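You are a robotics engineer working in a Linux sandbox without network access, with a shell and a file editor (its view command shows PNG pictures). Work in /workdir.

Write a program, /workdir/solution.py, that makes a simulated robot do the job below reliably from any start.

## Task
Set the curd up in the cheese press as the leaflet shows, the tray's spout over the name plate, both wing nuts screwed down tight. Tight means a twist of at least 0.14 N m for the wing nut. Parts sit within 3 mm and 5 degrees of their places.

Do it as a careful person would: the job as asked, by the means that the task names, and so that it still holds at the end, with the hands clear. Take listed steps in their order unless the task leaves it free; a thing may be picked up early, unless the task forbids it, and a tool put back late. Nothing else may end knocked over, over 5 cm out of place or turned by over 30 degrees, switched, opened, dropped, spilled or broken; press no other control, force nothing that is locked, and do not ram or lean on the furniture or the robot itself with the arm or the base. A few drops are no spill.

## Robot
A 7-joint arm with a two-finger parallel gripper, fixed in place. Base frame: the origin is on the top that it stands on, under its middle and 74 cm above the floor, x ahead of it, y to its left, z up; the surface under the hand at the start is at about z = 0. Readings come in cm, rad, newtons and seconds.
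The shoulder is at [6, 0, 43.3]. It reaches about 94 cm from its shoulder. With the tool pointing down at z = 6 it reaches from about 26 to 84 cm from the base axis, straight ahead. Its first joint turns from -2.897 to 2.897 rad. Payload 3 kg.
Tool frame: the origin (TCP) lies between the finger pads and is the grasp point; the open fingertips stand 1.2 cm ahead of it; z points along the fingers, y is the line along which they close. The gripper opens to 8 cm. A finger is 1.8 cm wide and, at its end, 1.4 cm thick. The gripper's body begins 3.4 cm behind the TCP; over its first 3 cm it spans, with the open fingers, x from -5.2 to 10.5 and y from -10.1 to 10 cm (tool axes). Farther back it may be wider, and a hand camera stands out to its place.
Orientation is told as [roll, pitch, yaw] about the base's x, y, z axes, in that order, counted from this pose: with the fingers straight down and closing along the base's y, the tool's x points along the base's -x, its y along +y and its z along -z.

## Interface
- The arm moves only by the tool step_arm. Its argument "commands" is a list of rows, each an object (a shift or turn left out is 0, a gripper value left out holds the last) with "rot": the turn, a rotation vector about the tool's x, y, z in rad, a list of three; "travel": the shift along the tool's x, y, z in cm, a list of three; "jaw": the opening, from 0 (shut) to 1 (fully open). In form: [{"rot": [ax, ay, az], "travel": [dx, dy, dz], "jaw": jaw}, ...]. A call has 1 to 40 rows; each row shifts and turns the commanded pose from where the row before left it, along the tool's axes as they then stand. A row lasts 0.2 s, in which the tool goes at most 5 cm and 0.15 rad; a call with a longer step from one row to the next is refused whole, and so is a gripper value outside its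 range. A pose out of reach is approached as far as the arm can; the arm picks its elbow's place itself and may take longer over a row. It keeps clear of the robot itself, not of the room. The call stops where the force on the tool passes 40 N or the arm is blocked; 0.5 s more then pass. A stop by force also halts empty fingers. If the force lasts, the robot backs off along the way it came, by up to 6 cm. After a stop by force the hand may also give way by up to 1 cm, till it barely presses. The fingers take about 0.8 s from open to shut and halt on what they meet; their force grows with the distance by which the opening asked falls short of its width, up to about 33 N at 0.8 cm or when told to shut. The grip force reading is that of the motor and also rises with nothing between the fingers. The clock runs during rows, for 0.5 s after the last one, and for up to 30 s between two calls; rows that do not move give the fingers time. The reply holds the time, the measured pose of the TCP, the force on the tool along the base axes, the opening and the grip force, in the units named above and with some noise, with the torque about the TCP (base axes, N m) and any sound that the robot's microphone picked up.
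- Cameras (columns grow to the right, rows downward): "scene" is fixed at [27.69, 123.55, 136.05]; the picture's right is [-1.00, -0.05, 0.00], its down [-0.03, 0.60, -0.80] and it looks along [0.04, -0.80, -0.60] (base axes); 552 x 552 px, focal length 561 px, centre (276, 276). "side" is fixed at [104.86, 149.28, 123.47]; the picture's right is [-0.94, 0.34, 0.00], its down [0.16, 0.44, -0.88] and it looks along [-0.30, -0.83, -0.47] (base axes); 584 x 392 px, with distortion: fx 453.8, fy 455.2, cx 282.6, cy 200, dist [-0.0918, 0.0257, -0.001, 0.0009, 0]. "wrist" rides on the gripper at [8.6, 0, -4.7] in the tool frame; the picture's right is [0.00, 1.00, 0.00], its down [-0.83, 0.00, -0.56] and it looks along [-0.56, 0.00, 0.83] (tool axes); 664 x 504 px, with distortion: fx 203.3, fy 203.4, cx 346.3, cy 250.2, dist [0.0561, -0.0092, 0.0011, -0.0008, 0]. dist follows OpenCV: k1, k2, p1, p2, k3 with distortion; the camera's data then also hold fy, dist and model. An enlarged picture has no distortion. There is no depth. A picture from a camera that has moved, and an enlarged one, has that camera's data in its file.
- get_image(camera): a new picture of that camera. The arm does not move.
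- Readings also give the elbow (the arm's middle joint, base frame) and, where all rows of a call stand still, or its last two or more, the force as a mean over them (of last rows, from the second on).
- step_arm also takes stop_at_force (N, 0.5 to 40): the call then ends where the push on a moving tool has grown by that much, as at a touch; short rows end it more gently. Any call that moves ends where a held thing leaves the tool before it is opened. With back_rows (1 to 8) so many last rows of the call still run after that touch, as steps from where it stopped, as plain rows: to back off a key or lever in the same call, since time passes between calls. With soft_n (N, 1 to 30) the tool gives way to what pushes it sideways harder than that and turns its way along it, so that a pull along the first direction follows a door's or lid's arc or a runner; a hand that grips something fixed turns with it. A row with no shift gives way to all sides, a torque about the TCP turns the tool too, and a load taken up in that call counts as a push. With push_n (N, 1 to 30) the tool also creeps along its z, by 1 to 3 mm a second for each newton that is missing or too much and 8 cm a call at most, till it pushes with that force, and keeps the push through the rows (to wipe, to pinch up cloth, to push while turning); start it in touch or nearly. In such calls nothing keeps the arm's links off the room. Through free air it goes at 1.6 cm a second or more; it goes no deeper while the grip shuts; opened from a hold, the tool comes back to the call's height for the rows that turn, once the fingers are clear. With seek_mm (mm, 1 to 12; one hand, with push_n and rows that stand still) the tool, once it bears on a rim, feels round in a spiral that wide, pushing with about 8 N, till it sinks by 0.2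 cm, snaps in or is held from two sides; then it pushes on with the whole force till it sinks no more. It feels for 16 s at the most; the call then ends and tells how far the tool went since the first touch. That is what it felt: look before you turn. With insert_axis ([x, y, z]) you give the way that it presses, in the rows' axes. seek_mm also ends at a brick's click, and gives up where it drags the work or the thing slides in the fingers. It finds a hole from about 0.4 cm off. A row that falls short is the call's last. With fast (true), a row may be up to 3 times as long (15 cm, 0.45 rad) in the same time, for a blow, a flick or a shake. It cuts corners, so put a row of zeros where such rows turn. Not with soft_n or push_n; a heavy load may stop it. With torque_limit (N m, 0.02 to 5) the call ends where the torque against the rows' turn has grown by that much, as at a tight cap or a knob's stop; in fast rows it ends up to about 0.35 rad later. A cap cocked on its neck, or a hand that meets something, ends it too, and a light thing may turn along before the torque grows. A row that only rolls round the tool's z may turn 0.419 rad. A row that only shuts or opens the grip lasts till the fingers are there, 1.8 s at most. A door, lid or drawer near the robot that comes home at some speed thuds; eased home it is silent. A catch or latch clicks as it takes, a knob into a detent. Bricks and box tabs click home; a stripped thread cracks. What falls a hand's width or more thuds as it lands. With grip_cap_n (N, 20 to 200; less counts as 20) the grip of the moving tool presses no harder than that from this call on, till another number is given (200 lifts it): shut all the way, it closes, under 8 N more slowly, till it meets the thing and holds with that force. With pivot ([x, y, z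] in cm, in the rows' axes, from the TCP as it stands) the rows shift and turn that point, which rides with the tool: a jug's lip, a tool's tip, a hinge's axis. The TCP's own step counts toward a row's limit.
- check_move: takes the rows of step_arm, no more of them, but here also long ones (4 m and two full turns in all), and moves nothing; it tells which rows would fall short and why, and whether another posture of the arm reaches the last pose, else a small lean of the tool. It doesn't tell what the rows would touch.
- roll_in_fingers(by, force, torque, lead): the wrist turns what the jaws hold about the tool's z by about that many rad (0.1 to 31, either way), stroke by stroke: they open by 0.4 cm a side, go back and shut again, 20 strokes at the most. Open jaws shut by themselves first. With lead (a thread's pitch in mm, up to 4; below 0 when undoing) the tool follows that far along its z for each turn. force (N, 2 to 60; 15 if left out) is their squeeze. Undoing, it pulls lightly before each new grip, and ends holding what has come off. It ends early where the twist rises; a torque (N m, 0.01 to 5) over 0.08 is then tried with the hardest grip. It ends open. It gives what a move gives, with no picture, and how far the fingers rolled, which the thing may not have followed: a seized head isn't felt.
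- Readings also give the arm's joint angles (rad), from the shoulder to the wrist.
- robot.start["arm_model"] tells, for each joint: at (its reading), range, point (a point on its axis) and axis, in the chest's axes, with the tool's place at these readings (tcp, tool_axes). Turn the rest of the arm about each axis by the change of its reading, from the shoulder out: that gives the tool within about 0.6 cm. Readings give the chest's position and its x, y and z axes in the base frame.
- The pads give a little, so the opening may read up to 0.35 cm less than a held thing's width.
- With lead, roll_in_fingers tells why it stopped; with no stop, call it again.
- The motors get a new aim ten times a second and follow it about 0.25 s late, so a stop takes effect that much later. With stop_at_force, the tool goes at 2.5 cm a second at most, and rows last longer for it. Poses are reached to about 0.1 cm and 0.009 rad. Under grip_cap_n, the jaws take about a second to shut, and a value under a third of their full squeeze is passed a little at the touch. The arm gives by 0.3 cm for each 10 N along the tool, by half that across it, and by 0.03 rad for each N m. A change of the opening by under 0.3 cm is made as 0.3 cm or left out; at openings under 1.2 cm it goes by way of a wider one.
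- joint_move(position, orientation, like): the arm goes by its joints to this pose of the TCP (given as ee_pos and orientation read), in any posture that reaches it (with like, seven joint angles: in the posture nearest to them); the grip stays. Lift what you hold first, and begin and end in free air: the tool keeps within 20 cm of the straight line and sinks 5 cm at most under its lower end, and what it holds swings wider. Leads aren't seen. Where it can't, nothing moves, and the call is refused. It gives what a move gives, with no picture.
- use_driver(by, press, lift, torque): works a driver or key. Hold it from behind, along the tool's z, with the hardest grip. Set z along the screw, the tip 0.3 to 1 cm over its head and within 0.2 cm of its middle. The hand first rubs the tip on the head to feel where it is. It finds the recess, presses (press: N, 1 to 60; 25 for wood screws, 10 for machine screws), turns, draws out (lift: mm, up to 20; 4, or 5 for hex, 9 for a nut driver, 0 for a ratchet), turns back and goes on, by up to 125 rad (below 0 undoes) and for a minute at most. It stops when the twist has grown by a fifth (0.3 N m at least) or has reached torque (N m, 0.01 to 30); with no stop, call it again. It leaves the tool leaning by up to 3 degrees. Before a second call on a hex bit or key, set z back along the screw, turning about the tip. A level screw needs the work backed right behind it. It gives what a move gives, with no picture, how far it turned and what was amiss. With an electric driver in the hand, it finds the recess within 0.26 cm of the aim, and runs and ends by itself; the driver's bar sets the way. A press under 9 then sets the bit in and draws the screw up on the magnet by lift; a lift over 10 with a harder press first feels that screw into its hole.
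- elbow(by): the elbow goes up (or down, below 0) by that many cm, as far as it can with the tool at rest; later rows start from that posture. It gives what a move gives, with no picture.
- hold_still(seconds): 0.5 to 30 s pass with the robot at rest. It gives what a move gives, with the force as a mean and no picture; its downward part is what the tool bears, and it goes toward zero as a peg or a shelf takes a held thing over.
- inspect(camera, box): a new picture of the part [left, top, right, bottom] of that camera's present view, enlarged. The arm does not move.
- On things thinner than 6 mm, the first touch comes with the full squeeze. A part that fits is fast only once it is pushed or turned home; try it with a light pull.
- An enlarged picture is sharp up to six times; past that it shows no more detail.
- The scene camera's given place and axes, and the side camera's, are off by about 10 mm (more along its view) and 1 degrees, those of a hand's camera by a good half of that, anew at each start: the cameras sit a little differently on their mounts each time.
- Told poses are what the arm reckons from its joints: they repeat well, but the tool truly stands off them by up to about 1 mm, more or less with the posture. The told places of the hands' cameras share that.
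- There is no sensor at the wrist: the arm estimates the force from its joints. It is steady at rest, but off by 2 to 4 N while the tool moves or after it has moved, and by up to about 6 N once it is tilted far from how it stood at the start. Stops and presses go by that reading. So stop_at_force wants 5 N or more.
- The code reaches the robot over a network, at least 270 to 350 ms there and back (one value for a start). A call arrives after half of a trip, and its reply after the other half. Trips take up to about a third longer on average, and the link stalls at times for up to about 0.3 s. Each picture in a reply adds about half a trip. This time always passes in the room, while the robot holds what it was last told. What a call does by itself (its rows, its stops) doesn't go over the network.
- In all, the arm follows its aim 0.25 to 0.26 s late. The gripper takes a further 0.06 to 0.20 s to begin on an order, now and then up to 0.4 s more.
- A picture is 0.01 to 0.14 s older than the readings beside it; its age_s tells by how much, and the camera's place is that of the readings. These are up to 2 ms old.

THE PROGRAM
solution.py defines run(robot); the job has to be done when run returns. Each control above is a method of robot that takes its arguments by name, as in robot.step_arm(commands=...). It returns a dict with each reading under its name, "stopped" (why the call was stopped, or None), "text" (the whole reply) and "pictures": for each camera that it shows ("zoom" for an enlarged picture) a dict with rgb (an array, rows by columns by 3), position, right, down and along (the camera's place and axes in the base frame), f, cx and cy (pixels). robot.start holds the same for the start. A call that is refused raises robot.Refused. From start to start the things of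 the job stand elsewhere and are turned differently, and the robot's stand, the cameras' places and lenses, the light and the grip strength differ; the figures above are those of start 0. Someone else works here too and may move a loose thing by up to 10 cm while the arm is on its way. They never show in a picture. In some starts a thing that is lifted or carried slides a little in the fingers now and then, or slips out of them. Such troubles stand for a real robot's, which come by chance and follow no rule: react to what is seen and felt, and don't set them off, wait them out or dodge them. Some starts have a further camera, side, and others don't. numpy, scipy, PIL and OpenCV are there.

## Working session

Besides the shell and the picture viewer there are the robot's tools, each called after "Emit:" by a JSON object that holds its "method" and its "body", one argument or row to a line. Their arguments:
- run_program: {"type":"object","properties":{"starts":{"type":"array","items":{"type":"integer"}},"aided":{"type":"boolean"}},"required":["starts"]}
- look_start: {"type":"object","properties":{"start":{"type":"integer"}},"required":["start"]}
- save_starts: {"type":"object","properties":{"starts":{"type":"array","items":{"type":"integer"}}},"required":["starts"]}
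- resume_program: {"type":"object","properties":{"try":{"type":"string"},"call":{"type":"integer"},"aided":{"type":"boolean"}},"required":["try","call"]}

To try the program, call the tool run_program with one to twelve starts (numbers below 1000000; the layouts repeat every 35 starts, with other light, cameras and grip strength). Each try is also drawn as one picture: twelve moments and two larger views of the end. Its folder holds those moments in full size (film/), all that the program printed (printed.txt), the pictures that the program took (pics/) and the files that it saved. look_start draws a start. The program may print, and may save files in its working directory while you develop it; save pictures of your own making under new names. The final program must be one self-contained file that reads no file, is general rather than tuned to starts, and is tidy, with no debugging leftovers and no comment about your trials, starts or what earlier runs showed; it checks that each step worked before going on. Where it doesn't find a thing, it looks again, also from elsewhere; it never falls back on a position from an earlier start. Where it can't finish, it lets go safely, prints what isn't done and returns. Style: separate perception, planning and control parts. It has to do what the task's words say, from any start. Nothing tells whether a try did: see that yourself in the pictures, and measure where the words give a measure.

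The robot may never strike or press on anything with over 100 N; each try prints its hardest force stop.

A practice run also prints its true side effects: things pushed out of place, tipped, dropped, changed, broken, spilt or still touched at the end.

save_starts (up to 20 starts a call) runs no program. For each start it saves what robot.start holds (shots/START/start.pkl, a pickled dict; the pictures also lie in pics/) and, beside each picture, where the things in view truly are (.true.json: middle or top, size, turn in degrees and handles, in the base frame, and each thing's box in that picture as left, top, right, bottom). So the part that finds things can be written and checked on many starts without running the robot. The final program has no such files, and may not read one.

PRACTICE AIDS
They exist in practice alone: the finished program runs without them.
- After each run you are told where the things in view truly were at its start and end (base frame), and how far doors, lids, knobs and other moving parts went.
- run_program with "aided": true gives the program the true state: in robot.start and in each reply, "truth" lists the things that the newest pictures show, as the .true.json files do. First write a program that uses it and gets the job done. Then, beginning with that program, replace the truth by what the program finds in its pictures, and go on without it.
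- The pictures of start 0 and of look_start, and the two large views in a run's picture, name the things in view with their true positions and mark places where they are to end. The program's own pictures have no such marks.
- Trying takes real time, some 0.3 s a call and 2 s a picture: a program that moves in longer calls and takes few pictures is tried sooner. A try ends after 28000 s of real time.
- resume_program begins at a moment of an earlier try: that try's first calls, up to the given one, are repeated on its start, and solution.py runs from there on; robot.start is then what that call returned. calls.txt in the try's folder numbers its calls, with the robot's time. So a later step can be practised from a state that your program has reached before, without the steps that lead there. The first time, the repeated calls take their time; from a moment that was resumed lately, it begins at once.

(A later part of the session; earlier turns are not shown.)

```bash
cd /workdir; ls; wc -l src/*; cat build.py; cat ed.py
```

```text
__pycache__
ba.py
build.py
cal1.pkl
cal1.py
cal2.py
cal3.pkl
cal3.py
col.pkl
dev.py
devhooks.py
dl.py
dv.py
e1.py
e2.py
e3.py
e4.py
ed.py
gt.py
kin_test.py
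lg.sh
meas1.py
meas2.py
meas3.py
meas4.py
meas5.py
mock.py
mont.py
mounts.pkl
pics
runs
shots
show.py
solution.py
src
start0
summ.py
t1.py
t10.py
t11.py
t12.py
t13.py
t14.py
t15.py
t2.py
t3.py
t4.py
t5.py
t6.py
t7.py
t8.py
t9.py
tri_f.py
truth.py
worlds.pkl
x_a.py
x_c.py
x_curd.py
x_screw.py
xl.py
xl2.py
xl3.py
   363 src/a_geometry.py
   160 src/b_shapes.py
   167 src/b_z_kinds.py
   209 src/c_view.py
   405 src/d_search.py
   148 src/e_arm.py
   377 src/f_plan.py
   324 src/g_control.py
   244 src/h_job.py
   101 src/h_screw.py
   124 src/i_run.py
  2622 total
import sys,glob
s=''.join(open(f).read() for f in sorted(glob.glob('/workdir/src/[a-z]_*.py')))
a=sys.argv[1:]
if a[:1]!=['final']:
    s+=open('/workdir/devhooks.py').read()+f"RESUME = {('/workdir/'+a[0]) if a and a[0]!='-' else None!r}\n"
    if len(a)>1: s+=open(a[1]).read()
compile(s,'solution.py','exec'); open('/workdir/solution.py','w').write(s); print(s.count('\n'),'lines')
def sub(p,a,b,cnt=1):
    p='/workdir/src/'+p if '/' not in p else p
    s=open(p).read(); assert a in s,(p,a); open(p,'w').write(s.replace(a,b) if cnt==0 else s.replace(a,b,cnt))
def cut(p,a,b,new):
    p='/workdir/src/'+p if '/' not in p else p
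    s=open(p).read(); i=s.index(a); j=s.index(b,i+1) if b else len(s); open(p,'w').write(s[:i]+new+s[j:])
```

```bash
cd /workdir; cat src/a_geometry.py src/b_shapes.py src/b_z_kinds.py
```

```text
"""Sets the curd up in the cheese press as the leaflet shows.

Lengths are in cm and angles in rad. The file has five parts: geometry, the shapes
of the things, perception, planning and control.
"""
import collections
import copy
import dataclasses
import functools
import itertools

import cv2
import numpy as np
from scipy import ndimage
from scipy.spatial import ConvexHull
from scipy.spatial.transform import Rotation

# ======================================================================================
# Geometry
# ======================================================================================

X, Y, Z = np.eye(3)
DEG = np.pi / 180
FINGERS_DOWN = np.diag([-1.0, 1.0, -1.0])


def unit(v):
    v = np.asarray(v, float)
    return v / np.maximum(np.linalg.norm(v, axis=-1, keepdims=True), 1e-12)


def turn(rotvec):
    return cv2.Rodrigues(np.asarray(rotvec, float))[0]


def rotvec(matrix):
    return Rotation.from_matrix(matrix).as_rotvec()


def angle(a, b):
    return float(np.arctan2(np.linalg.norm(np.cross(a, b)), np.dot(a, b)))


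def swing(a, b):
    """The smallest rotation that takes direction a to direction b."""
    axis = np.cross(a, b)
    if np.linalg.norm(axis) < 1e-9:
        axis = np.cross(a, X if abs(a[0]) < 0.9 else Y)
    return turn(unit(axis) * angle(a, b))


def heading(R):
    return np.arctan2(R[1, 0], R[0, 0])


def tool_axes(yaw, tilt=0.0):
    """Fingers down, turned by yaw, then tilted about the line along which they close.

    A positive tilt raises the hand's camera.
    """
    return turn(Z * yaw) @ FINGERS_DOWN @ turn(Y * tilt)


def yaws(count, whole=2 * np.pi):
    return np.array([turn(Z * whole * k / count) for k in range(count)])


class Pose:
    def __init__(self, p=(0.0, 0.0, 0.0), R=None):
        self.p = np.array(p, float)
        self.R = np.eye(3) if R is None else np.array(R, float)

    def __matmul__(self, other):
        return Pose(self.p + self.R @ other.p, self.R @ other.R)

    def __call__(self, points):
        return np.asarray(points, float) @ self.R.T + self.p

    def local(self, points):
        return (np.asarray(points, float) - self.p) @ self.R

    def inv(self):
        return Pose(-self.p @ self.R, self.R.T)

    def shifted(self, by):
        return Pose(self.p + by, self.R)

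    def nudged(self, twist):
        """Shifted by twist[:3] and turned about its own origin by twist[3:] (outer axes)."""
        return Pose(self.p + twist[:3], turn(twist[3:]) @ self.R)

    def twist_from(self, other):
        return np.r_[self.p - other.p, rotvec(self.R @ other.R.T)]

    def towards(self, other, share):
        return self.nudged(share * other.twist_from(self))

    @property
    def axis(self):
        return self.R[:, 2]


class Tube:
    """An upright cylinder, with a bore if one is given."""

    def __init__(self, radius, bottom, top, bore=0.0, at=(0.0, 0.0)):
        self.radius, self.bottom, self.top, self.bore = radius, bottom, top, bore
        self.at = np.array(at, float)
        a = np.linspace(0, 2 * np.pi, 24, endpoint=False)
        rim = self.at + radius * np.c_[np.cos(a), np.sin(a)]
        self.corners = np.vstack([np.c_[rim, np.full(len(a), z)] for z in (bottom, top)])

    def distance(self, points):
        r = np.linalg.norm(points[..., :2] - self.at, axis=-1)
        side = np.maximum(r - self.radius, self.bore - r) if self.bore else r - self.radius
        end = np.maximum(points[..., 2] - self.top, self.bottom - points[..., 2])
        outside = np.hypot(np.maximum(side, 0), np.maximum(end, 0))
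        return outside + np.minimum(np.maximum(side, end), 0)

    def entry(self, points, ray, skin):
        """How many lengths of each ray lie between its point and the solid under its skin."""
        dz = np.where(np.abs(ray[:, 2]) < 1e-9, 1e-9, ray[:, 2])
        t0, t1 = (self.bottom + skin - points[:, 2]) / dz, (self.top - skin - points[:, 2]) / dz
        enter, leave = self._crossing(points, ray, self.radius - skin)
        enter = np.maximum(np.maximum(enter, np.minimum(t0, t1)), 0)
        leave = np.minimum(leave, np.maximum(t0, t1))
        if self.bore:
            bore_in, bore_out = self._crossing(points, ray, self.bore + skin)
            enter = np.where((bore_in <= enter) & (enter < bore_out), bore_out, enter)
        return np.where(enter < leave, enter, np.inf)

    def _crossing(self, points, ray, radius):
        q = points[:, :2] - self.at
        a = (ray[:, :2] ** 2).sum(1) + 1e-12
        b = (q * ray[:, :2]).sum(1)
        root = np.sqrt(np.maximum(b * b - a * ((q ** 2).sum(1) - radius ** 2), 0))
        return (-b - root) / a, (-b + root) / a


class Hull:
    """The convex body spanned by some corners."""

    def __init__(self, corners):
        self.corners = np.array(corners, float)
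        self.planes = np.unique(ConvexHull(self.corners).equations.round(6), axis=0)

    def distance(self, points):
        return (points @ self.planes[:, :3].T + self.planes[:, 3]).max(-1)

    def entry(self, points, ray, skin):
        height = points @ self.planes[:, :3].T + self.planes[:, 3] + skin
        rate = ray @ self.planes[:, :3].T
        rate = np.where(np.abs(rate) < 1e-9, 1e-9, rate)
        t = -height / rate
        enter = np.maximum(np.where(rate < 0, t, 0).max(1), 0)
        return np.where(enter < np.where(rate > 0, t, np.inf).min(1), enter, np.inf)


def box(xs, ys, zs):
    return Hull(list(itertools.product(xs, ys, zs)))


def loop(corners):
    return list(zip(corners, list(corners[1:]) + [corners[0]]))


def rectangle(half_x, half_y, z):
    return loop([(-half_x, -half_y, z), (half_x, -half_y, z),
                 (half_x, half_y, z), (-half_x, half_y, z)])


def surface_points(solids, spacing):
    points = []
    for solid in solids:
        hull = ConvexHull(solid.corners)
        for a, b, c in hull.points[hull.simplices]:
            n = int(np.ceil(max(np.linalg.norm(e) for e in (b - a, c - b, a - c)) / spacing))
            i, j = np.triu_indices(n + 1)
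            points.append(a + np.outer(i / n, b - a) + np.outer(1 - j / n, c - a))
    points = np.vstack(points)
    points = points[np.unique((points / spacing).round(), axis=0, return_index=True)[1]]
    return np.vstack([points] + [solid.corners for solid in solids])


class Shape:
    """A thing's solid pieces, and the edges by which a picture shows it.

    lines are pairs of ends; rings are (radius, z, x, y); walls are upright cylinders
    (radius, bottom, top, x, y), whose outline depends on where they are seen from.
    A coil has no steady edges, and is known by the outline of its colour alone.
    The edges of a soft thing may lie as far as play off their places.
    """

    def __init__(self, solids, lines=(), rings=(), walls=(), step=0.2, coil=False, play=0.0):
        self.solids, self.step, self.coil, self.play = solids, step, coil, play
        points, tangents = [np.zeros((0, 3))], [np.zeros((0, 3))]
        for a, b in np.array(lines, float).reshape(-1, 2, 3):
            shares = self._shares(np.linalg.norm(b - a))
            points.append(a + shares[:, None] * (b - a))
            tangents.append(np.tile(unit(b - a), (len(shares), 1)))
        for radius, z, x, y in rings:
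            a = 2 * np.pi * self._shares(2 * np.pi * radius, least=12)
            points.append(np.c_[x + radius * np.cos(a), y + radius * np.sin(a), z + 0 * a])
            tangents.append(np.c_[-np.sin(a), np.cos(a), 0 * a])
        self.points, self.tangents = np.vstack(points), np.vstack(tangents)
        self.walls = np.array([(x, y, bottom + share * (top - bottom), radius, side)
                               for radius, bottom, top, x, y in walls for side in (-1, 1)
                               for share in self._shares(top - bottom)]).reshape(-1, 5)
        self.corners = np.vstack([s.corners for s in solids])
        self.middle = (self.corners.min(0) + self.corners.max(0)) / 2
        self.reach = np.linalg.norm(self.corners - self.middle, axis=1).max()

    def _shares(self, length, least=1):
        count = max(least, int(round(length / self.step)))
        return (np.arange(count) + 0.5) / count

    def distance(self, points):
        return np.min([s.distance(points) for s in self.solids], axis=0)

    def entry(self, points, rays, skin=0.015):
        return np.min([s.entry(points, rays, skin) for s in self.solids], axis=0)

    def filling(self):
        """Points spread through the solids."""
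        low, high = self.corners.min(0), self.corners.max(0)
        points = np.random.default_rng(0).uniform(low, high, (2000, 3))
        return points[self.distance(points) < -0.08][:40]

    def skin(self):
        """Points spread over the solids."""
        return surface_points(self.solids, 0.8)

    def edges(self, eyes, every=1):
        """For each eye: points along the edges, their directions, and which of them it sees."""
        walls, count = self.walls[::every], len(eyes)
        toward = eyes[:, None, :2] - walls[:, :2]
        a = np.arctan2(toward[..., 1], toward[..., 0]) + walls[:, 4] * np.arccos(np.minimum(
            walls[:, 3] / np.maximum(np.linalg.norm(toward, axis=-1), 1e-6), 1))
        outline = walls[:, :3] + walls[:, 3:4] * np.stack([np.cos(a), np.sin(a), 0 * a], -1)
        points = np.concatenate([np.tile(self.points[::every], (count, 1, 1)), outline], 1)
        tangents = np.vstack([self.tangents[::every], np.tile(Z, (len(walls), 1))])
        flat, rays = points.reshape(-1, 3), (eyes[:, None] - points).reshape(-1, 3)
        seen = self.entry(flat, rays) > 1
        if self.coil:
            seen &= self.entry(flat, -rays) > 1
        return points, tangents, seen.reshape(count, -1)


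class Squashed(Shape):
    """A soft shape, narrowed along its y to some share of its width."""

    def __init__(self, whole, share):
        self.__dict__.update(whole.__dict__)
        self.whole, self.scale, self.play = whole, np.array([1, share, 1]), whole.play / 2

    def distance(self, points):
        return self.whole.distance(points / self.scale)

    def entry(self, points, rays, skin=0.015):
        return self.whole.entry(points / self.scale, rays / self.scale, skin)

    def edges(self, eyes, every=1):
        points, tangents, seen = self.whole.edges(eyes / self.scale, every)
        return points * self.scale, tangents * self.scale, seen


class Body:
    """A shape at a pose."""

    def __init__(self, shape, pose):
        self.shape, self.pose = shape, pose

    @property
    def middle(self):
        return self.pose(self.shape.middle)

    def distance(self, points):
        return self.shape.distance(self.pose.local(points))

    def hides(self, points, eye, skin=-0.03):
        points = self.pose.local(points)
        return self.shape.entry(points, self.pose.local(eye) - points, skin) < 1

    @property
    def corners(self):
        return self.pose(self.shape.corners)

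    def placed(self, pose):
        body = copy.copy(self)
        body.pose = pose
        return body

    def turned(self, rotation):
        """The body turned about its middle (outer axes)."""
        R = rotation @ self.pose.R
        return self.placed(Pose(self.middle - R @ self.shape.middle, R))


class Relief:
    """How high things stand over the table, as a grid round a centre."""

    CELL, HALF = 0.125, (480, 420)

    def __init__(self, centre):
        self.centre = centre
        self.heights = np.zeros((2 * self.HALF[0], 2 * self.HALF[1]), np.float32)

    def with_bodies(self, bodies, heights=0.0):
        relief = Relief(self.centre)
        np.maximum(self.heights, heights, out=relief.heights)
        for body in bodies:
            for solid in body.shape.solids:
                corners = body.pose(solid.corners)
                cells = self.cells(corners)
                low, high = np.maximum(cells.min(0) - 1, 0), cells.max(0) + 2
                window = relief.heights[low[0]:high[0], low[1]:high[1]]
                above = self.places(np.argwhere(np.ones(window.shape)) + low, 60.0)
                down = np.tile(-body.pose.R[2], (len(above), 1))
                top = 60.0 - solid.entry(body.pose.local(above), down, 0.0)
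                np.maximum(window, top.reshape(window.shape), out=window)
        return relief

    def cells(self, points):
        cells = self.centre.local(points)[..., :2] / self.CELL + self.HALF
        return np.clip(cells, 0, np.array(self.heights.shape) - 1).astype(np.int32)

    def places(self, cells, z):
        local = (cells + 0.5 - self.HALF) * self.CELL
        return self.centre(np.concatenate([local, np.full_like(local[..., :1], z)], -1))

    def under(self, points):
        cells = self.cells(points)
        return self.heights[cells[..., 0], cells[..., 1]]

    def landing(self, origin, ray, over):
        """Where a downward ray first comes within over of the top."""
        points = origin + np.arange(4, 150, 0.2)[:, None] * ray
        return points[np.argmax(points[:, 2] - over <= self.under(points))]

    def widened(self):
        """(margin, heights) with everything grown sideways by rising margins."""
        levels, heights = [(0.0, self.heights)], self.heights
        for step in range(1, 13):
            kernel = cv2.MORPH_RECT if step % 2 else cv2.MORPH_CROSS
            heights = cv2.dilate(heights, cv2.getStructuringElement(kernel, (3, 3)))
            if step in (1, 2, 4, 7, 12):
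                levels.append((step * self.CELL, heights))
        return levels

    def gaps(self, points):
        """For sets of points, the least height over each widened top."""
        index = self.cells(points) @ np.array([self.heights.shape[1], 1], np.int32)
        return [(points[..., 2] - heights.take(index)).min(-1) for _, heights in self.widened]

    def clearance(self, points):
        """How far sets of points keep from everything. Room underneath counts double."""
        margins = [margin for margin, _ in self.widened]
        least = [np.maximum(margin, 2 * gap)
                 for margin, gap in zip([-np.inf] + margins, self.gaps(points))]
        return np.minimum(np.min(least, axis=0), margins[-1])

# ======================================================================================
# The shapes of the things. A part's origin is the middle of its underside, z its axis.
# The press's origin is on the table under its middle, x toward a post, the name plate
# at -y.
# ======================================================================================

SIDES = (-1, 1)
BOARD_TOP, BED_TOP, RAIL_TOP = 1.2, 3.6, 2.0
POST_X, POST_RADIUS, POST_TOP, THREAD_FOOT = 8.5, 0.395, 18.3, 15.4
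THREAD_PITCH = 0.125


def round_part(radius, height, bore=0.0, mouth=0.0, step=0.1):
    rings = [(r, z, 0, 0) for r in (radius, mouth) if r for z in (0, height)]
    return Shape([Tube(radius, 0, height, bore)], rings=rings,
                 walls=[(radius, 0, height, 0, 0)], step=step)


def tray_shapes():
    """The whole tray, and the tray as its spout alone shows it."""
    out, inner, high, gap, lip, end, low, floor = 5.0, 4.72, 2.18, 0.79, 1.1, 7.4, 1.7, 0.45
    solids = [box((-out, out), (-out, out), (0, floor)), box((-out, out), (inner, out), (0, high)),
              Tube(4.2, 0, 0.78, 3.85), box((-lip, lip), (-end, -out), (0, floor))]
    spout, walls = [((-gap, -end, floor), (gap, -end, floor))], []
    for s in SIDES:
        solids += [box((s * inner, s * out), (-out, out), (0, high)),
                   box((s * gap, s * out), (-out, -inner), (0, high)),
                   box((s * gap, s * lip), (-end, -out), (0, low))]
        spout += [((s * w, -out, z), (s * w, -end, z))
                  for w, z in ((gap, low), (lip, low), (gap, floor))]
        for w in (out, inner):
            walls += [((0, w, high), (s * w, w, high)), ((s * w, w, high), (s * w, -w, high)),
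                      ((s * w, -w, high), (s * gap, -w, high))]
    rings = [(3.76, 0.64, 0, 0), (3.92, 0.8, 0, 0), (4.24, 0.8, 0, 0)]
    return Shape(solids, walls + spout, rings, step=0.25), Shape(solids, spout, step=0.12)


def crossbar_shape():
    half, high, boss = 1.2, 1.4, 1.4
    solids = [box((-7.6, 7.6), (-half, half), (0.05, high - 0.05))]
    solids += [Tube(boss, 0, high, 0.46, (s * POST_X, 0)) for s in SIDES]
    lines = [((-7.6, s * half, z), (7.6, s * half, z)) for s in SIDES for z in (0.07, high - 0.07)]
    rings = [(r, z, s * POST_X, 0) for s in SIDES for r in (boss, 0.54) for z in (0, high)]
    return Shape(solids, lines, rings, [(boss, 0, high, s * POST_X, 0) for s in SIDES])


def wing_nut_shape():
    radius, high, half = 0.825, 1.2, 0.178
    wing = [(0.7, 0.2), (1.5, 0.5), (2.1, 1.4), (2.0, 2.1), (1.3, 2.1), (0.7, 1.25)]
    solids, lines = [Tube(radius, 0, high, 0.42)], []
    for s in SIDES:
        solids.append(Hull([(s * x, t * half, z) for x, z in wing for t in SIDES]))
        lines += [((s * a[0], t * half, a[1]), (s * b[0], t * half, b[1]))
                  for a, b in zip(wing, wing[1:]) for t in SIDES]
        lines += [((s * x, -half, z), (s * x, half, z)) for x, z in wing[1:5]]
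    rings = [(r, z, 0, 0) for r in (radius, 0.48) for z in (0, high)]
    return Shape(solids, lines, rings, [(radius, 0, high, 0, 0)], step=0.08)


def press_shape():
    out, inner, rim = 5.7, 5.07, 4.11
    solids = [box((-11, 11), (-6.5, 6.5), (BOARD_TOP, BED_TOP - 0.1))]
    for s in SIDES:
        solids += [box((-out, out), (s * inner, s * out), (BED_TOP - 0.1, rim - 0.1)),
                   box((s * inner, s * out), (-out, out), (BED_TOP - 0.1, rim - 0.1)),
                   Tube(POST_RADIUS, BED_TOP, POST_TOP - 0.1, at=(s * POST_X, 0)),
                   Tube(0.95, BED_TOP, BED_TOP + 0.8, at=(s * POST_X, 0))]
    lines = (rectangle(out, out, rim) + rectangle(5.27, 5.27, rim) + rectangle(out, out, BED_TOP)
             + rectangle(inner, inner, BED_TOP) + rectangle(10.92, 6.42, BED_TOP - 0.08))
    walls = [(POST_RADIUS, BED_TOP + 1.2, POST_TOP - 0.2, s * POST_X, 0) for s in SIDES]
    rings = [(POST_RADIUS, THREAD_FOOT, s * POST_X, 0) for s in SIDES]
    return Shape(solids, lines, rings, walls, step=0.3)


def post_tips(xs):
    return Shape([Tube(POST_RADIUS, -9, -0.13, at=(x, 0)) for x in xs],
                 rings=[(0.29, 0, x, 0) for x in xs],
                 walls=[(POST_RADIUS, -1.3, -0.2, x, 0) for x in xs], step=0.05)


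def board_shape():
    solids = [box((-34, 34), (-18, 14), (0, BOARD_TOP)),
              box((14.5, 26.5), (0, 2), (BOARD_TOP, RAIL_TOP))]
    solids += [Tube(0.36, BOARD_TOP, 2.5, at=(x, 9)) for x in (16, 22)]
    corners = [(-33.95, -17.95), (33.95, -17.95), (33.95, 13.95), (-33.95, 13.95)]
    return Shape(solids, loop([(x, y, BOARD_TOP) for x, y in corners]), step=1.0)


def leaflet_shape():
    """A card that leans back from its foot, the middle of which is the origin."""
    face = [(-21, 0, 0), (21, 0, 0), (21, 9.6, 26.5), (-21, 9.6, 26.5)]
    return Shape([Hull(face + [(-21, 19.3, 0), (21, 19.3, 0)])], loop(face), step=1.0)


TRAY, SPOUT = tray_shapes()
CURD = Shape([Tube(2.9, 0.3, 4.5), Tube(2.6, 0, 4.8)], walls=[(2.9, 0.3, 4.5, 0, 0)],
             rings=[(2.9, 0.3, 0, 0), (2.9, 4.5, 0, 0), (2.59, 4.8, 0, 0)], play=0.25)
MOULD = round_part(3.695, 6.6, bore=3.22, mouth=3.35, step=0.25)
FOLLOWER = Shape([Tube(3.08, 0.17, 1.0), Tube(2.9, 0, 1.0), Tube(0.8, 1.0, 3.1)],
                 rings=[(3.08, 0.17, 0, 0), (3.08, 1.0, 0, 0), (0.8, 1.0, 0, 0), (0.6, 3.2, 0, 0)],
                 walls=[(3.08, 0.17, 1.0, 0, 0), (0.8, 1.0, 3.0, 0, 0)], step=0.15)
BLOCK = round_part(1.895, 2.8, bore=0.86, mouth=0.93)
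CROSSBAR = crossbar_shape()
SPRING = Shape([Tube(0.79, 0.1, 2.7), Tube(0.68, 0, 2.8)], walls=[(0.79, 0.2, 2.6, 0, 0)],
               rings=[(0.79, 0.07, 0, 0), (0.79, 2.73, 0, 0)], step=0.08, coil=True)
WASHER = round_part(1.2, 0.5, bore=0.44, mouth=0.53, step=0.08)
WING_NUT = wing_nut_shape()
PRESS = press_shape()
POST_TIP, POST_PAIR = post_tips([0]), post_tips([-POST_X, POST_X])
BOARD = board_shape()
LEAFLET = leaflet_shape()
ROBOT_STAND = Shape([box((-30, 14.7), (-13.1, 21.7), (6.4, 10)), Tube(8.5, 10, 50, at=(6, 0))])

FINGERTIP_Z, FULL_OPENING, PAD_MIDDLE = 1.2, 8.0, (0.0, 0.0, 0.35)


def finger_solids(opening):
    solids = []
    for s in SIDES:
        y = s * opening / 2
        pad = [(x, y + s * d, z) for d in (0, 1.4) for w, z in ((0.89, -0.47), (0.89, 0.95),
                                                                 (0.65, FINGERTIP_Z))
               for x in (-w, w)]
        shank = [(x, y + s * d, z) for w, ds, z in ((0.89, (0.8, 1.4), -0.45),
                                                    (1.05, (1.9, 2.6), -2.3))
                 for x in (-w, w) for d in ds]
        root = box((-1.05, 1.05), (y + s * 1.2, y + s * 2.6), (-3.5, -2.3))
        solids += [Hull(pad), Hull(shank), root]
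    return solids


def hand_solids():
    lens = Pose([8.85, 0, -6.35], turn(Y * -34 * DEG))
    return [Hull([(x, y, z) for w, z in ((1.9, -3.4), (2.4, -10.5))
                  for x in (-w, w) for y in (-10.2, 10.2)]
                 + [(x, y, -10.5) for x in (-3.1, 3.1) for y in (-7, 7)]),
            box((-5.25, -2.0), (-1.75, 1.75), (-8.1, -4.4)),
            Hull(lens(list(itertools.product((-1.25, 1.25), repeat=3)))),
            Hull([(x, y, z + d) for x, z in ((2.5, -10), (8, -7))
                  for y in (-0.6, 0.6) for d in (-0.7, 0.7)]),
            Tube(3.3, -10.5, -8.8), Tube(4.6, -27, -10.3),
            box((-3.1, 3.1), (-10, 10), (-15.5, -10.3))]


@functools.lru_cache(maxsize=None)
def hand_shape(opening):
    return Shape(finger_solids(opening) + hand_solids()[:2])


def open_fingers_shape(sides):
    """The edges that the hand's camera sees of the fully open fingers."""
    edges = [((0.849, 0.963, -0.38), (0.839, 0.968, 0.95)), ((0.8, 0.823, -0.489), (-0.9, 0.821, -0.49)),
             ((0.847, 1.461, -0.39), (0.832, 1.457, 0.95)), ((0.695, 0.15, 1.178), (0.72, 1.25, 1.174)),
             ((-0.935, 0.1, -0.434), (-0.941, 0.72, -0.447)), ((0.826, 0.1, -0.439), (0.834, 0.75, -0.447)),
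             ((-0.951, 0.855, -0.565), (-1.056, 1.574, -1.809)),
             ((0.848, 1.566, -0.444), (1.004, 2.231, -1.683)),
             ((0.865, 0.851, -0.56), (0.953, 1.588, -1.807))]
    cores = [box((-0.7, 0.7), (s * 4.1, s * 5.3), (-0.3, 1.0)) for s in sides]
    return Shape(cores, [(np.array(e) + 4 * Y) * (1, s, 1) for e in edges for s in sides], step=0.06)


def attitudes(*sets):
    """Rotations from sets of (headings, over how many degrees, tilt about x)."""
    return np.vstack([yaws(count, whole * DEG) @ turn(X * tilt * DEG)
                      for count, whole, tilt in sets])


@dataclasses.dataclass(eq=False)
class Grip:
    """A way to hold a part: the tool's pose on it, the width held and a cost to rank it by.

    A final grip will do for setting the part into the press; others only for laying it anew.
    """
    tool: Pose
    width: float
    cost: float
    final: bool

    @property
    def opening(self):
        return min(self.width + 1.3, FULL_OPENING)

    @property
    def release(self):
        return min(self.width + 1.0, FULL_OPENING)


def grips(point, heading, width, tilts, depths, cost=0.0, final=True, roll=0):
    """Grips that have a point of the part between the pads, depths ahead of the TCP."""
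    return [Grip(Pose(np.array(point) - depth * R[:, 2], R), width,
                 cost + 0.5 * (tilt * DEG) ** 2 + 1.2 * (depth - 0.3) ** 2, final)
            for tilt in tilts for depth in depths
            for R in [tool_axes(heading * DEG, tilt * DEG) @ turn(X * roll * DEG)]]


@dataclasses.dataclass(eq=False)
class Kind:
    """What is known of a sort of part.

    colours: (mean, spread) of log red over green, log blue over green and log brightness,
        all against the grey board.
    attitudes: how it may lie.
    seat: the height of its underside in the finished press.
    entry: the height at which its guide begins.
    proud: how far over its seat a touch may stop it, once it is in its guide.
    seeks_below: up to how far over its seat it may be pressed to feel for the way in.
    circles: radii by which it shows where its colour does not.
    turns: how many times a turn about its axis gives the same shape; 0 if it is round.
    reversible: its two ends are alike.
    usual_lean: how far (degrees) from upright it is likely to be found.
    settles: the lean (degrees) at which it may be let go on the board.
    drop: how far over its seat it may be let go.
    soft: it takes no hard grip.
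    """
    name: str
    shape: Shape
    colours: list
    attitudes: np.ndarray
    grips: list
    seat: float
    entry: float
    proud: float = 0.6
    seeks_below: float = np.inf
    circles: tuple = ()
    turns: int = 0
    reversible: bool = True
    usual_lean: float = 135.0
    settles: float = 0.0
    drop: float = 0.0
    soft: bool = False


class Part(Body):
    def __init__(self, kind, pose):
        super().__init__(kind.shape, pose)
        self.kind = kind


UPRIGHT, LYING = (1, 360, 0), (16, 180, 90)
LEANING = (UPRIGHT, (8, 360, 11), (12, 360, 22))
ALL_TILTS = range(-90, 91, 15)
STEEL = ((0.03, 0.03, 0.1), (0.09, 0.09, 0.7))
YELLOW = [((0.2, -0.8, 0.1), (0.13, 0.3, 0.7))]
GREEN = [((-0.27, -0.14, 0.0), (0.11, 0.12, 0.6))]
PAPER = [((0.05, -0.03, 0.65), (0.06, 0.07, 0.35))]


def tray_grips():
    wall = 4.86
    places = [(x, wall, 0) for x in (0, -2.4, 2.4)] + [(x, -wall, 0) for x in (-2.6, 2.6)]
    places += [(s * wall, y, 90) for s in SIDES for y in (0, -3.2, 3.2)]
    return [grip for x, y, heading in places for flip in (0, 180)
            for grip in grips((x, y, 1.5), heading + flip, 0.27, (-20, -10, 0, 10, 20),
                              (0.55, 0.75), 0.1 * min(abs(x), abs(y)))]


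def crossbar_grips():
    square = [grip for x in (0, 1.5, 3, -1.5, -3)
              for grip in grips((x, 0, 0.8), 0, 2.4, (-10, 0, 10, 20), (0.4, 0.65, 0.9),
                                0.1 * x ** 2)]
    outer = [grip for x in (2, 3.5, 5, 6, -2, -3.5, -5, -6)
             for grip in grips((x, 0, 0.8), 0, 2.4, (-25, 0, 30, 45), (0.45, 0.7), 0.1 * x ** 2,
                               final=False)]
    askew = [grip for roll in (-24, -12, 12, 24) for x in (0, 2, -2)
             for grip in grips((x, 0, 0.7), 0, 2.65, (0,), (0.5, 0.7, 0.9), abs(roll) / 30,
                               final=False, roll=roll)]
    return square + outer + askew


def wing_nut_grips():
    by_wings = [grip for skew in (0, -7, 7)
                for grip in grips((0, 0, 1.55), 90 + skew, 4.2, range(-165, 166, 5),
                                  (0.25, 0.45, 0.65), abs(skew) / 30, final=False)]
    return grips((0, 0, 0.7), 0, 1.65, (-10, 0, 10), (0.7, 0.85)) + by_wings


TRAY_KIND = Kind(
    "tray", TRAY, [STEEL], attitudes((72, 360, 0)), tray_grips(),
    seat=3.7, entry=4.11, proud=0.35, circles=(3.8, 4.2), turns=1, reversible=False)
CURD_KIND = Kind(
    "curd", CURD, [((0.06, -0.12, 0.7), (0.05, 0.06, 0.3))], attitudes(*LEANING, LYING),
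    grips((0, 0, 3.0), 0, 5.8, ALL_TILTS, (0.3,))
    + grips((0, 0, 3.6), 0, 5.8, ALL_TILTS, (0.3,), 0.2),
    seat=4.1, entry=4.4, proud=0.7, seeks_below=0.0, usual_lean=40, settles=15, soft=True)
MOULD_KIND = Kind(
    "mould", MOULD, [((0.05, -0.01, 0.5), (0.07, 0.06, 0.35))], attitudes(*LEANING, LYING),
    grips((0, 0, 5.0), 0, 7.39, ALL_TILTS, (0.3,))
    + grips((0, 0, 5.7), 0, 7.39, ALL_TILTS, (0.3,), 0.2),
    seat=4.1, entry=8.9, proud=0.25, seeks_below=1.0, usual_lean=40, settles=15)
FOLLOWER_KIND = Kind(
    "follower", FOLLOWER, [((0.27, -0.31, 0.12), (0.07, 0.08, 0.3))],
    attitudes(*LEANING, (16, 360, 137)),
    grips((0, 0, 2.1), 0, 1.6, range(-30, 31, 10), (0.4, 0.6, 0.8))
    + grips((0, 0, 0.55), 0, 6.16, range(-180, 180, 15), (0.0, 0.6), 0.5, final=False),
    seat=8.9, entry=10.7, reversible=False, usual_lean=40, settles=60, drop=0.5)
BLOCK_KIND = Kind(
    "block", BLOCK, [((0.27, -0.14, -0.5), (0.07, 0.08, 0.3))], attitudes(*LEANING, LYING),
    grips((0, 0, 1.9), 0, 3.79, ALL_TILTS, (0.3, 0.6))
    + grips((0, 0, 1.4), 0, 3.79, ALL_TILTS, (0.3,), 0.1),
    seat=9.9, entry=12.1, settles=20, drop=1.0)
CROSSBAR_KIND = Kind(
    "crossbar", CROSSBAR,
    [((-0.27, -0.12, -0.1), (0.1, 0.08, 0.4)), ((-0.06, -0.02, 0.55), (0.05, 0.06, 0.25))],
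    attitudes((60, 180, 0), (120, 360, 28)), crossbar_grips(),
    seat=12.7, entry=POST_TOP, seeks_below=4.0, turns=2, settles=20)
SPRING_KIND = Kind(
    "spring", SPRING, [((0.95, -0.17, -0.6), (0.3, 0.15, 0.6))], attitudes(UPRIGHT, LYING),
    grips((0, 0, 1.9), 0, 1.6, ALL_TILTS, (0.3, 0.55, 0.75))
    + grips((0, 0, 1.4), 0, 1.6, ALL_TILTS, (0.3, 0.55, 0.75), 0.1),
    seat=14.1, entry=POST_TOP, settles=12, drop=1.0)
WASHER_KIND = Kind(
    "washer", WASHER, [STEEL], attitudes(UPRIGHT),
    grips((0, 0, 0.25), 0, 2.4, (-10, 0, 10), (0.45, 0.65, 0.85, 1.05)),
    seat=16.9, entry=POST_TOP, circles=(0.5, 1.2), drop=0.5)
NUT_KIND = Kind(
    "wing nut", WING_NUT, [((0.28, -0.85, -0.35), (0.1, 0.22, 0.6))],
    attitudes((12, 180, 0), (12, 180, 180), (24, 360, 90), (24, 360, 65), (24, 360, 115)),
    wing_nut_grips(),
    seat=POST_TOP - 0.2, entry=POST_TOP, proud=0.45, turns=2, reversible=False, settles=24)

Step = collections.namedtuple("Step", "kind side")
LEAFLET_STEPS = (
    [Step(kind, 0) for kind in (TRAY_KIND, CURD_KIND, MOULD_KIND, FOLLOWER_KIND, BLOCK_KIND,
                                CROSSBAR_KIND)]
    + [Step(kind, side) for kind in (SPRING_KIND, WASHER_KIND, NUT_KIND) for side in SIDES])
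NUT_STEPS = LEAFLET_STEPS[-2:]
```

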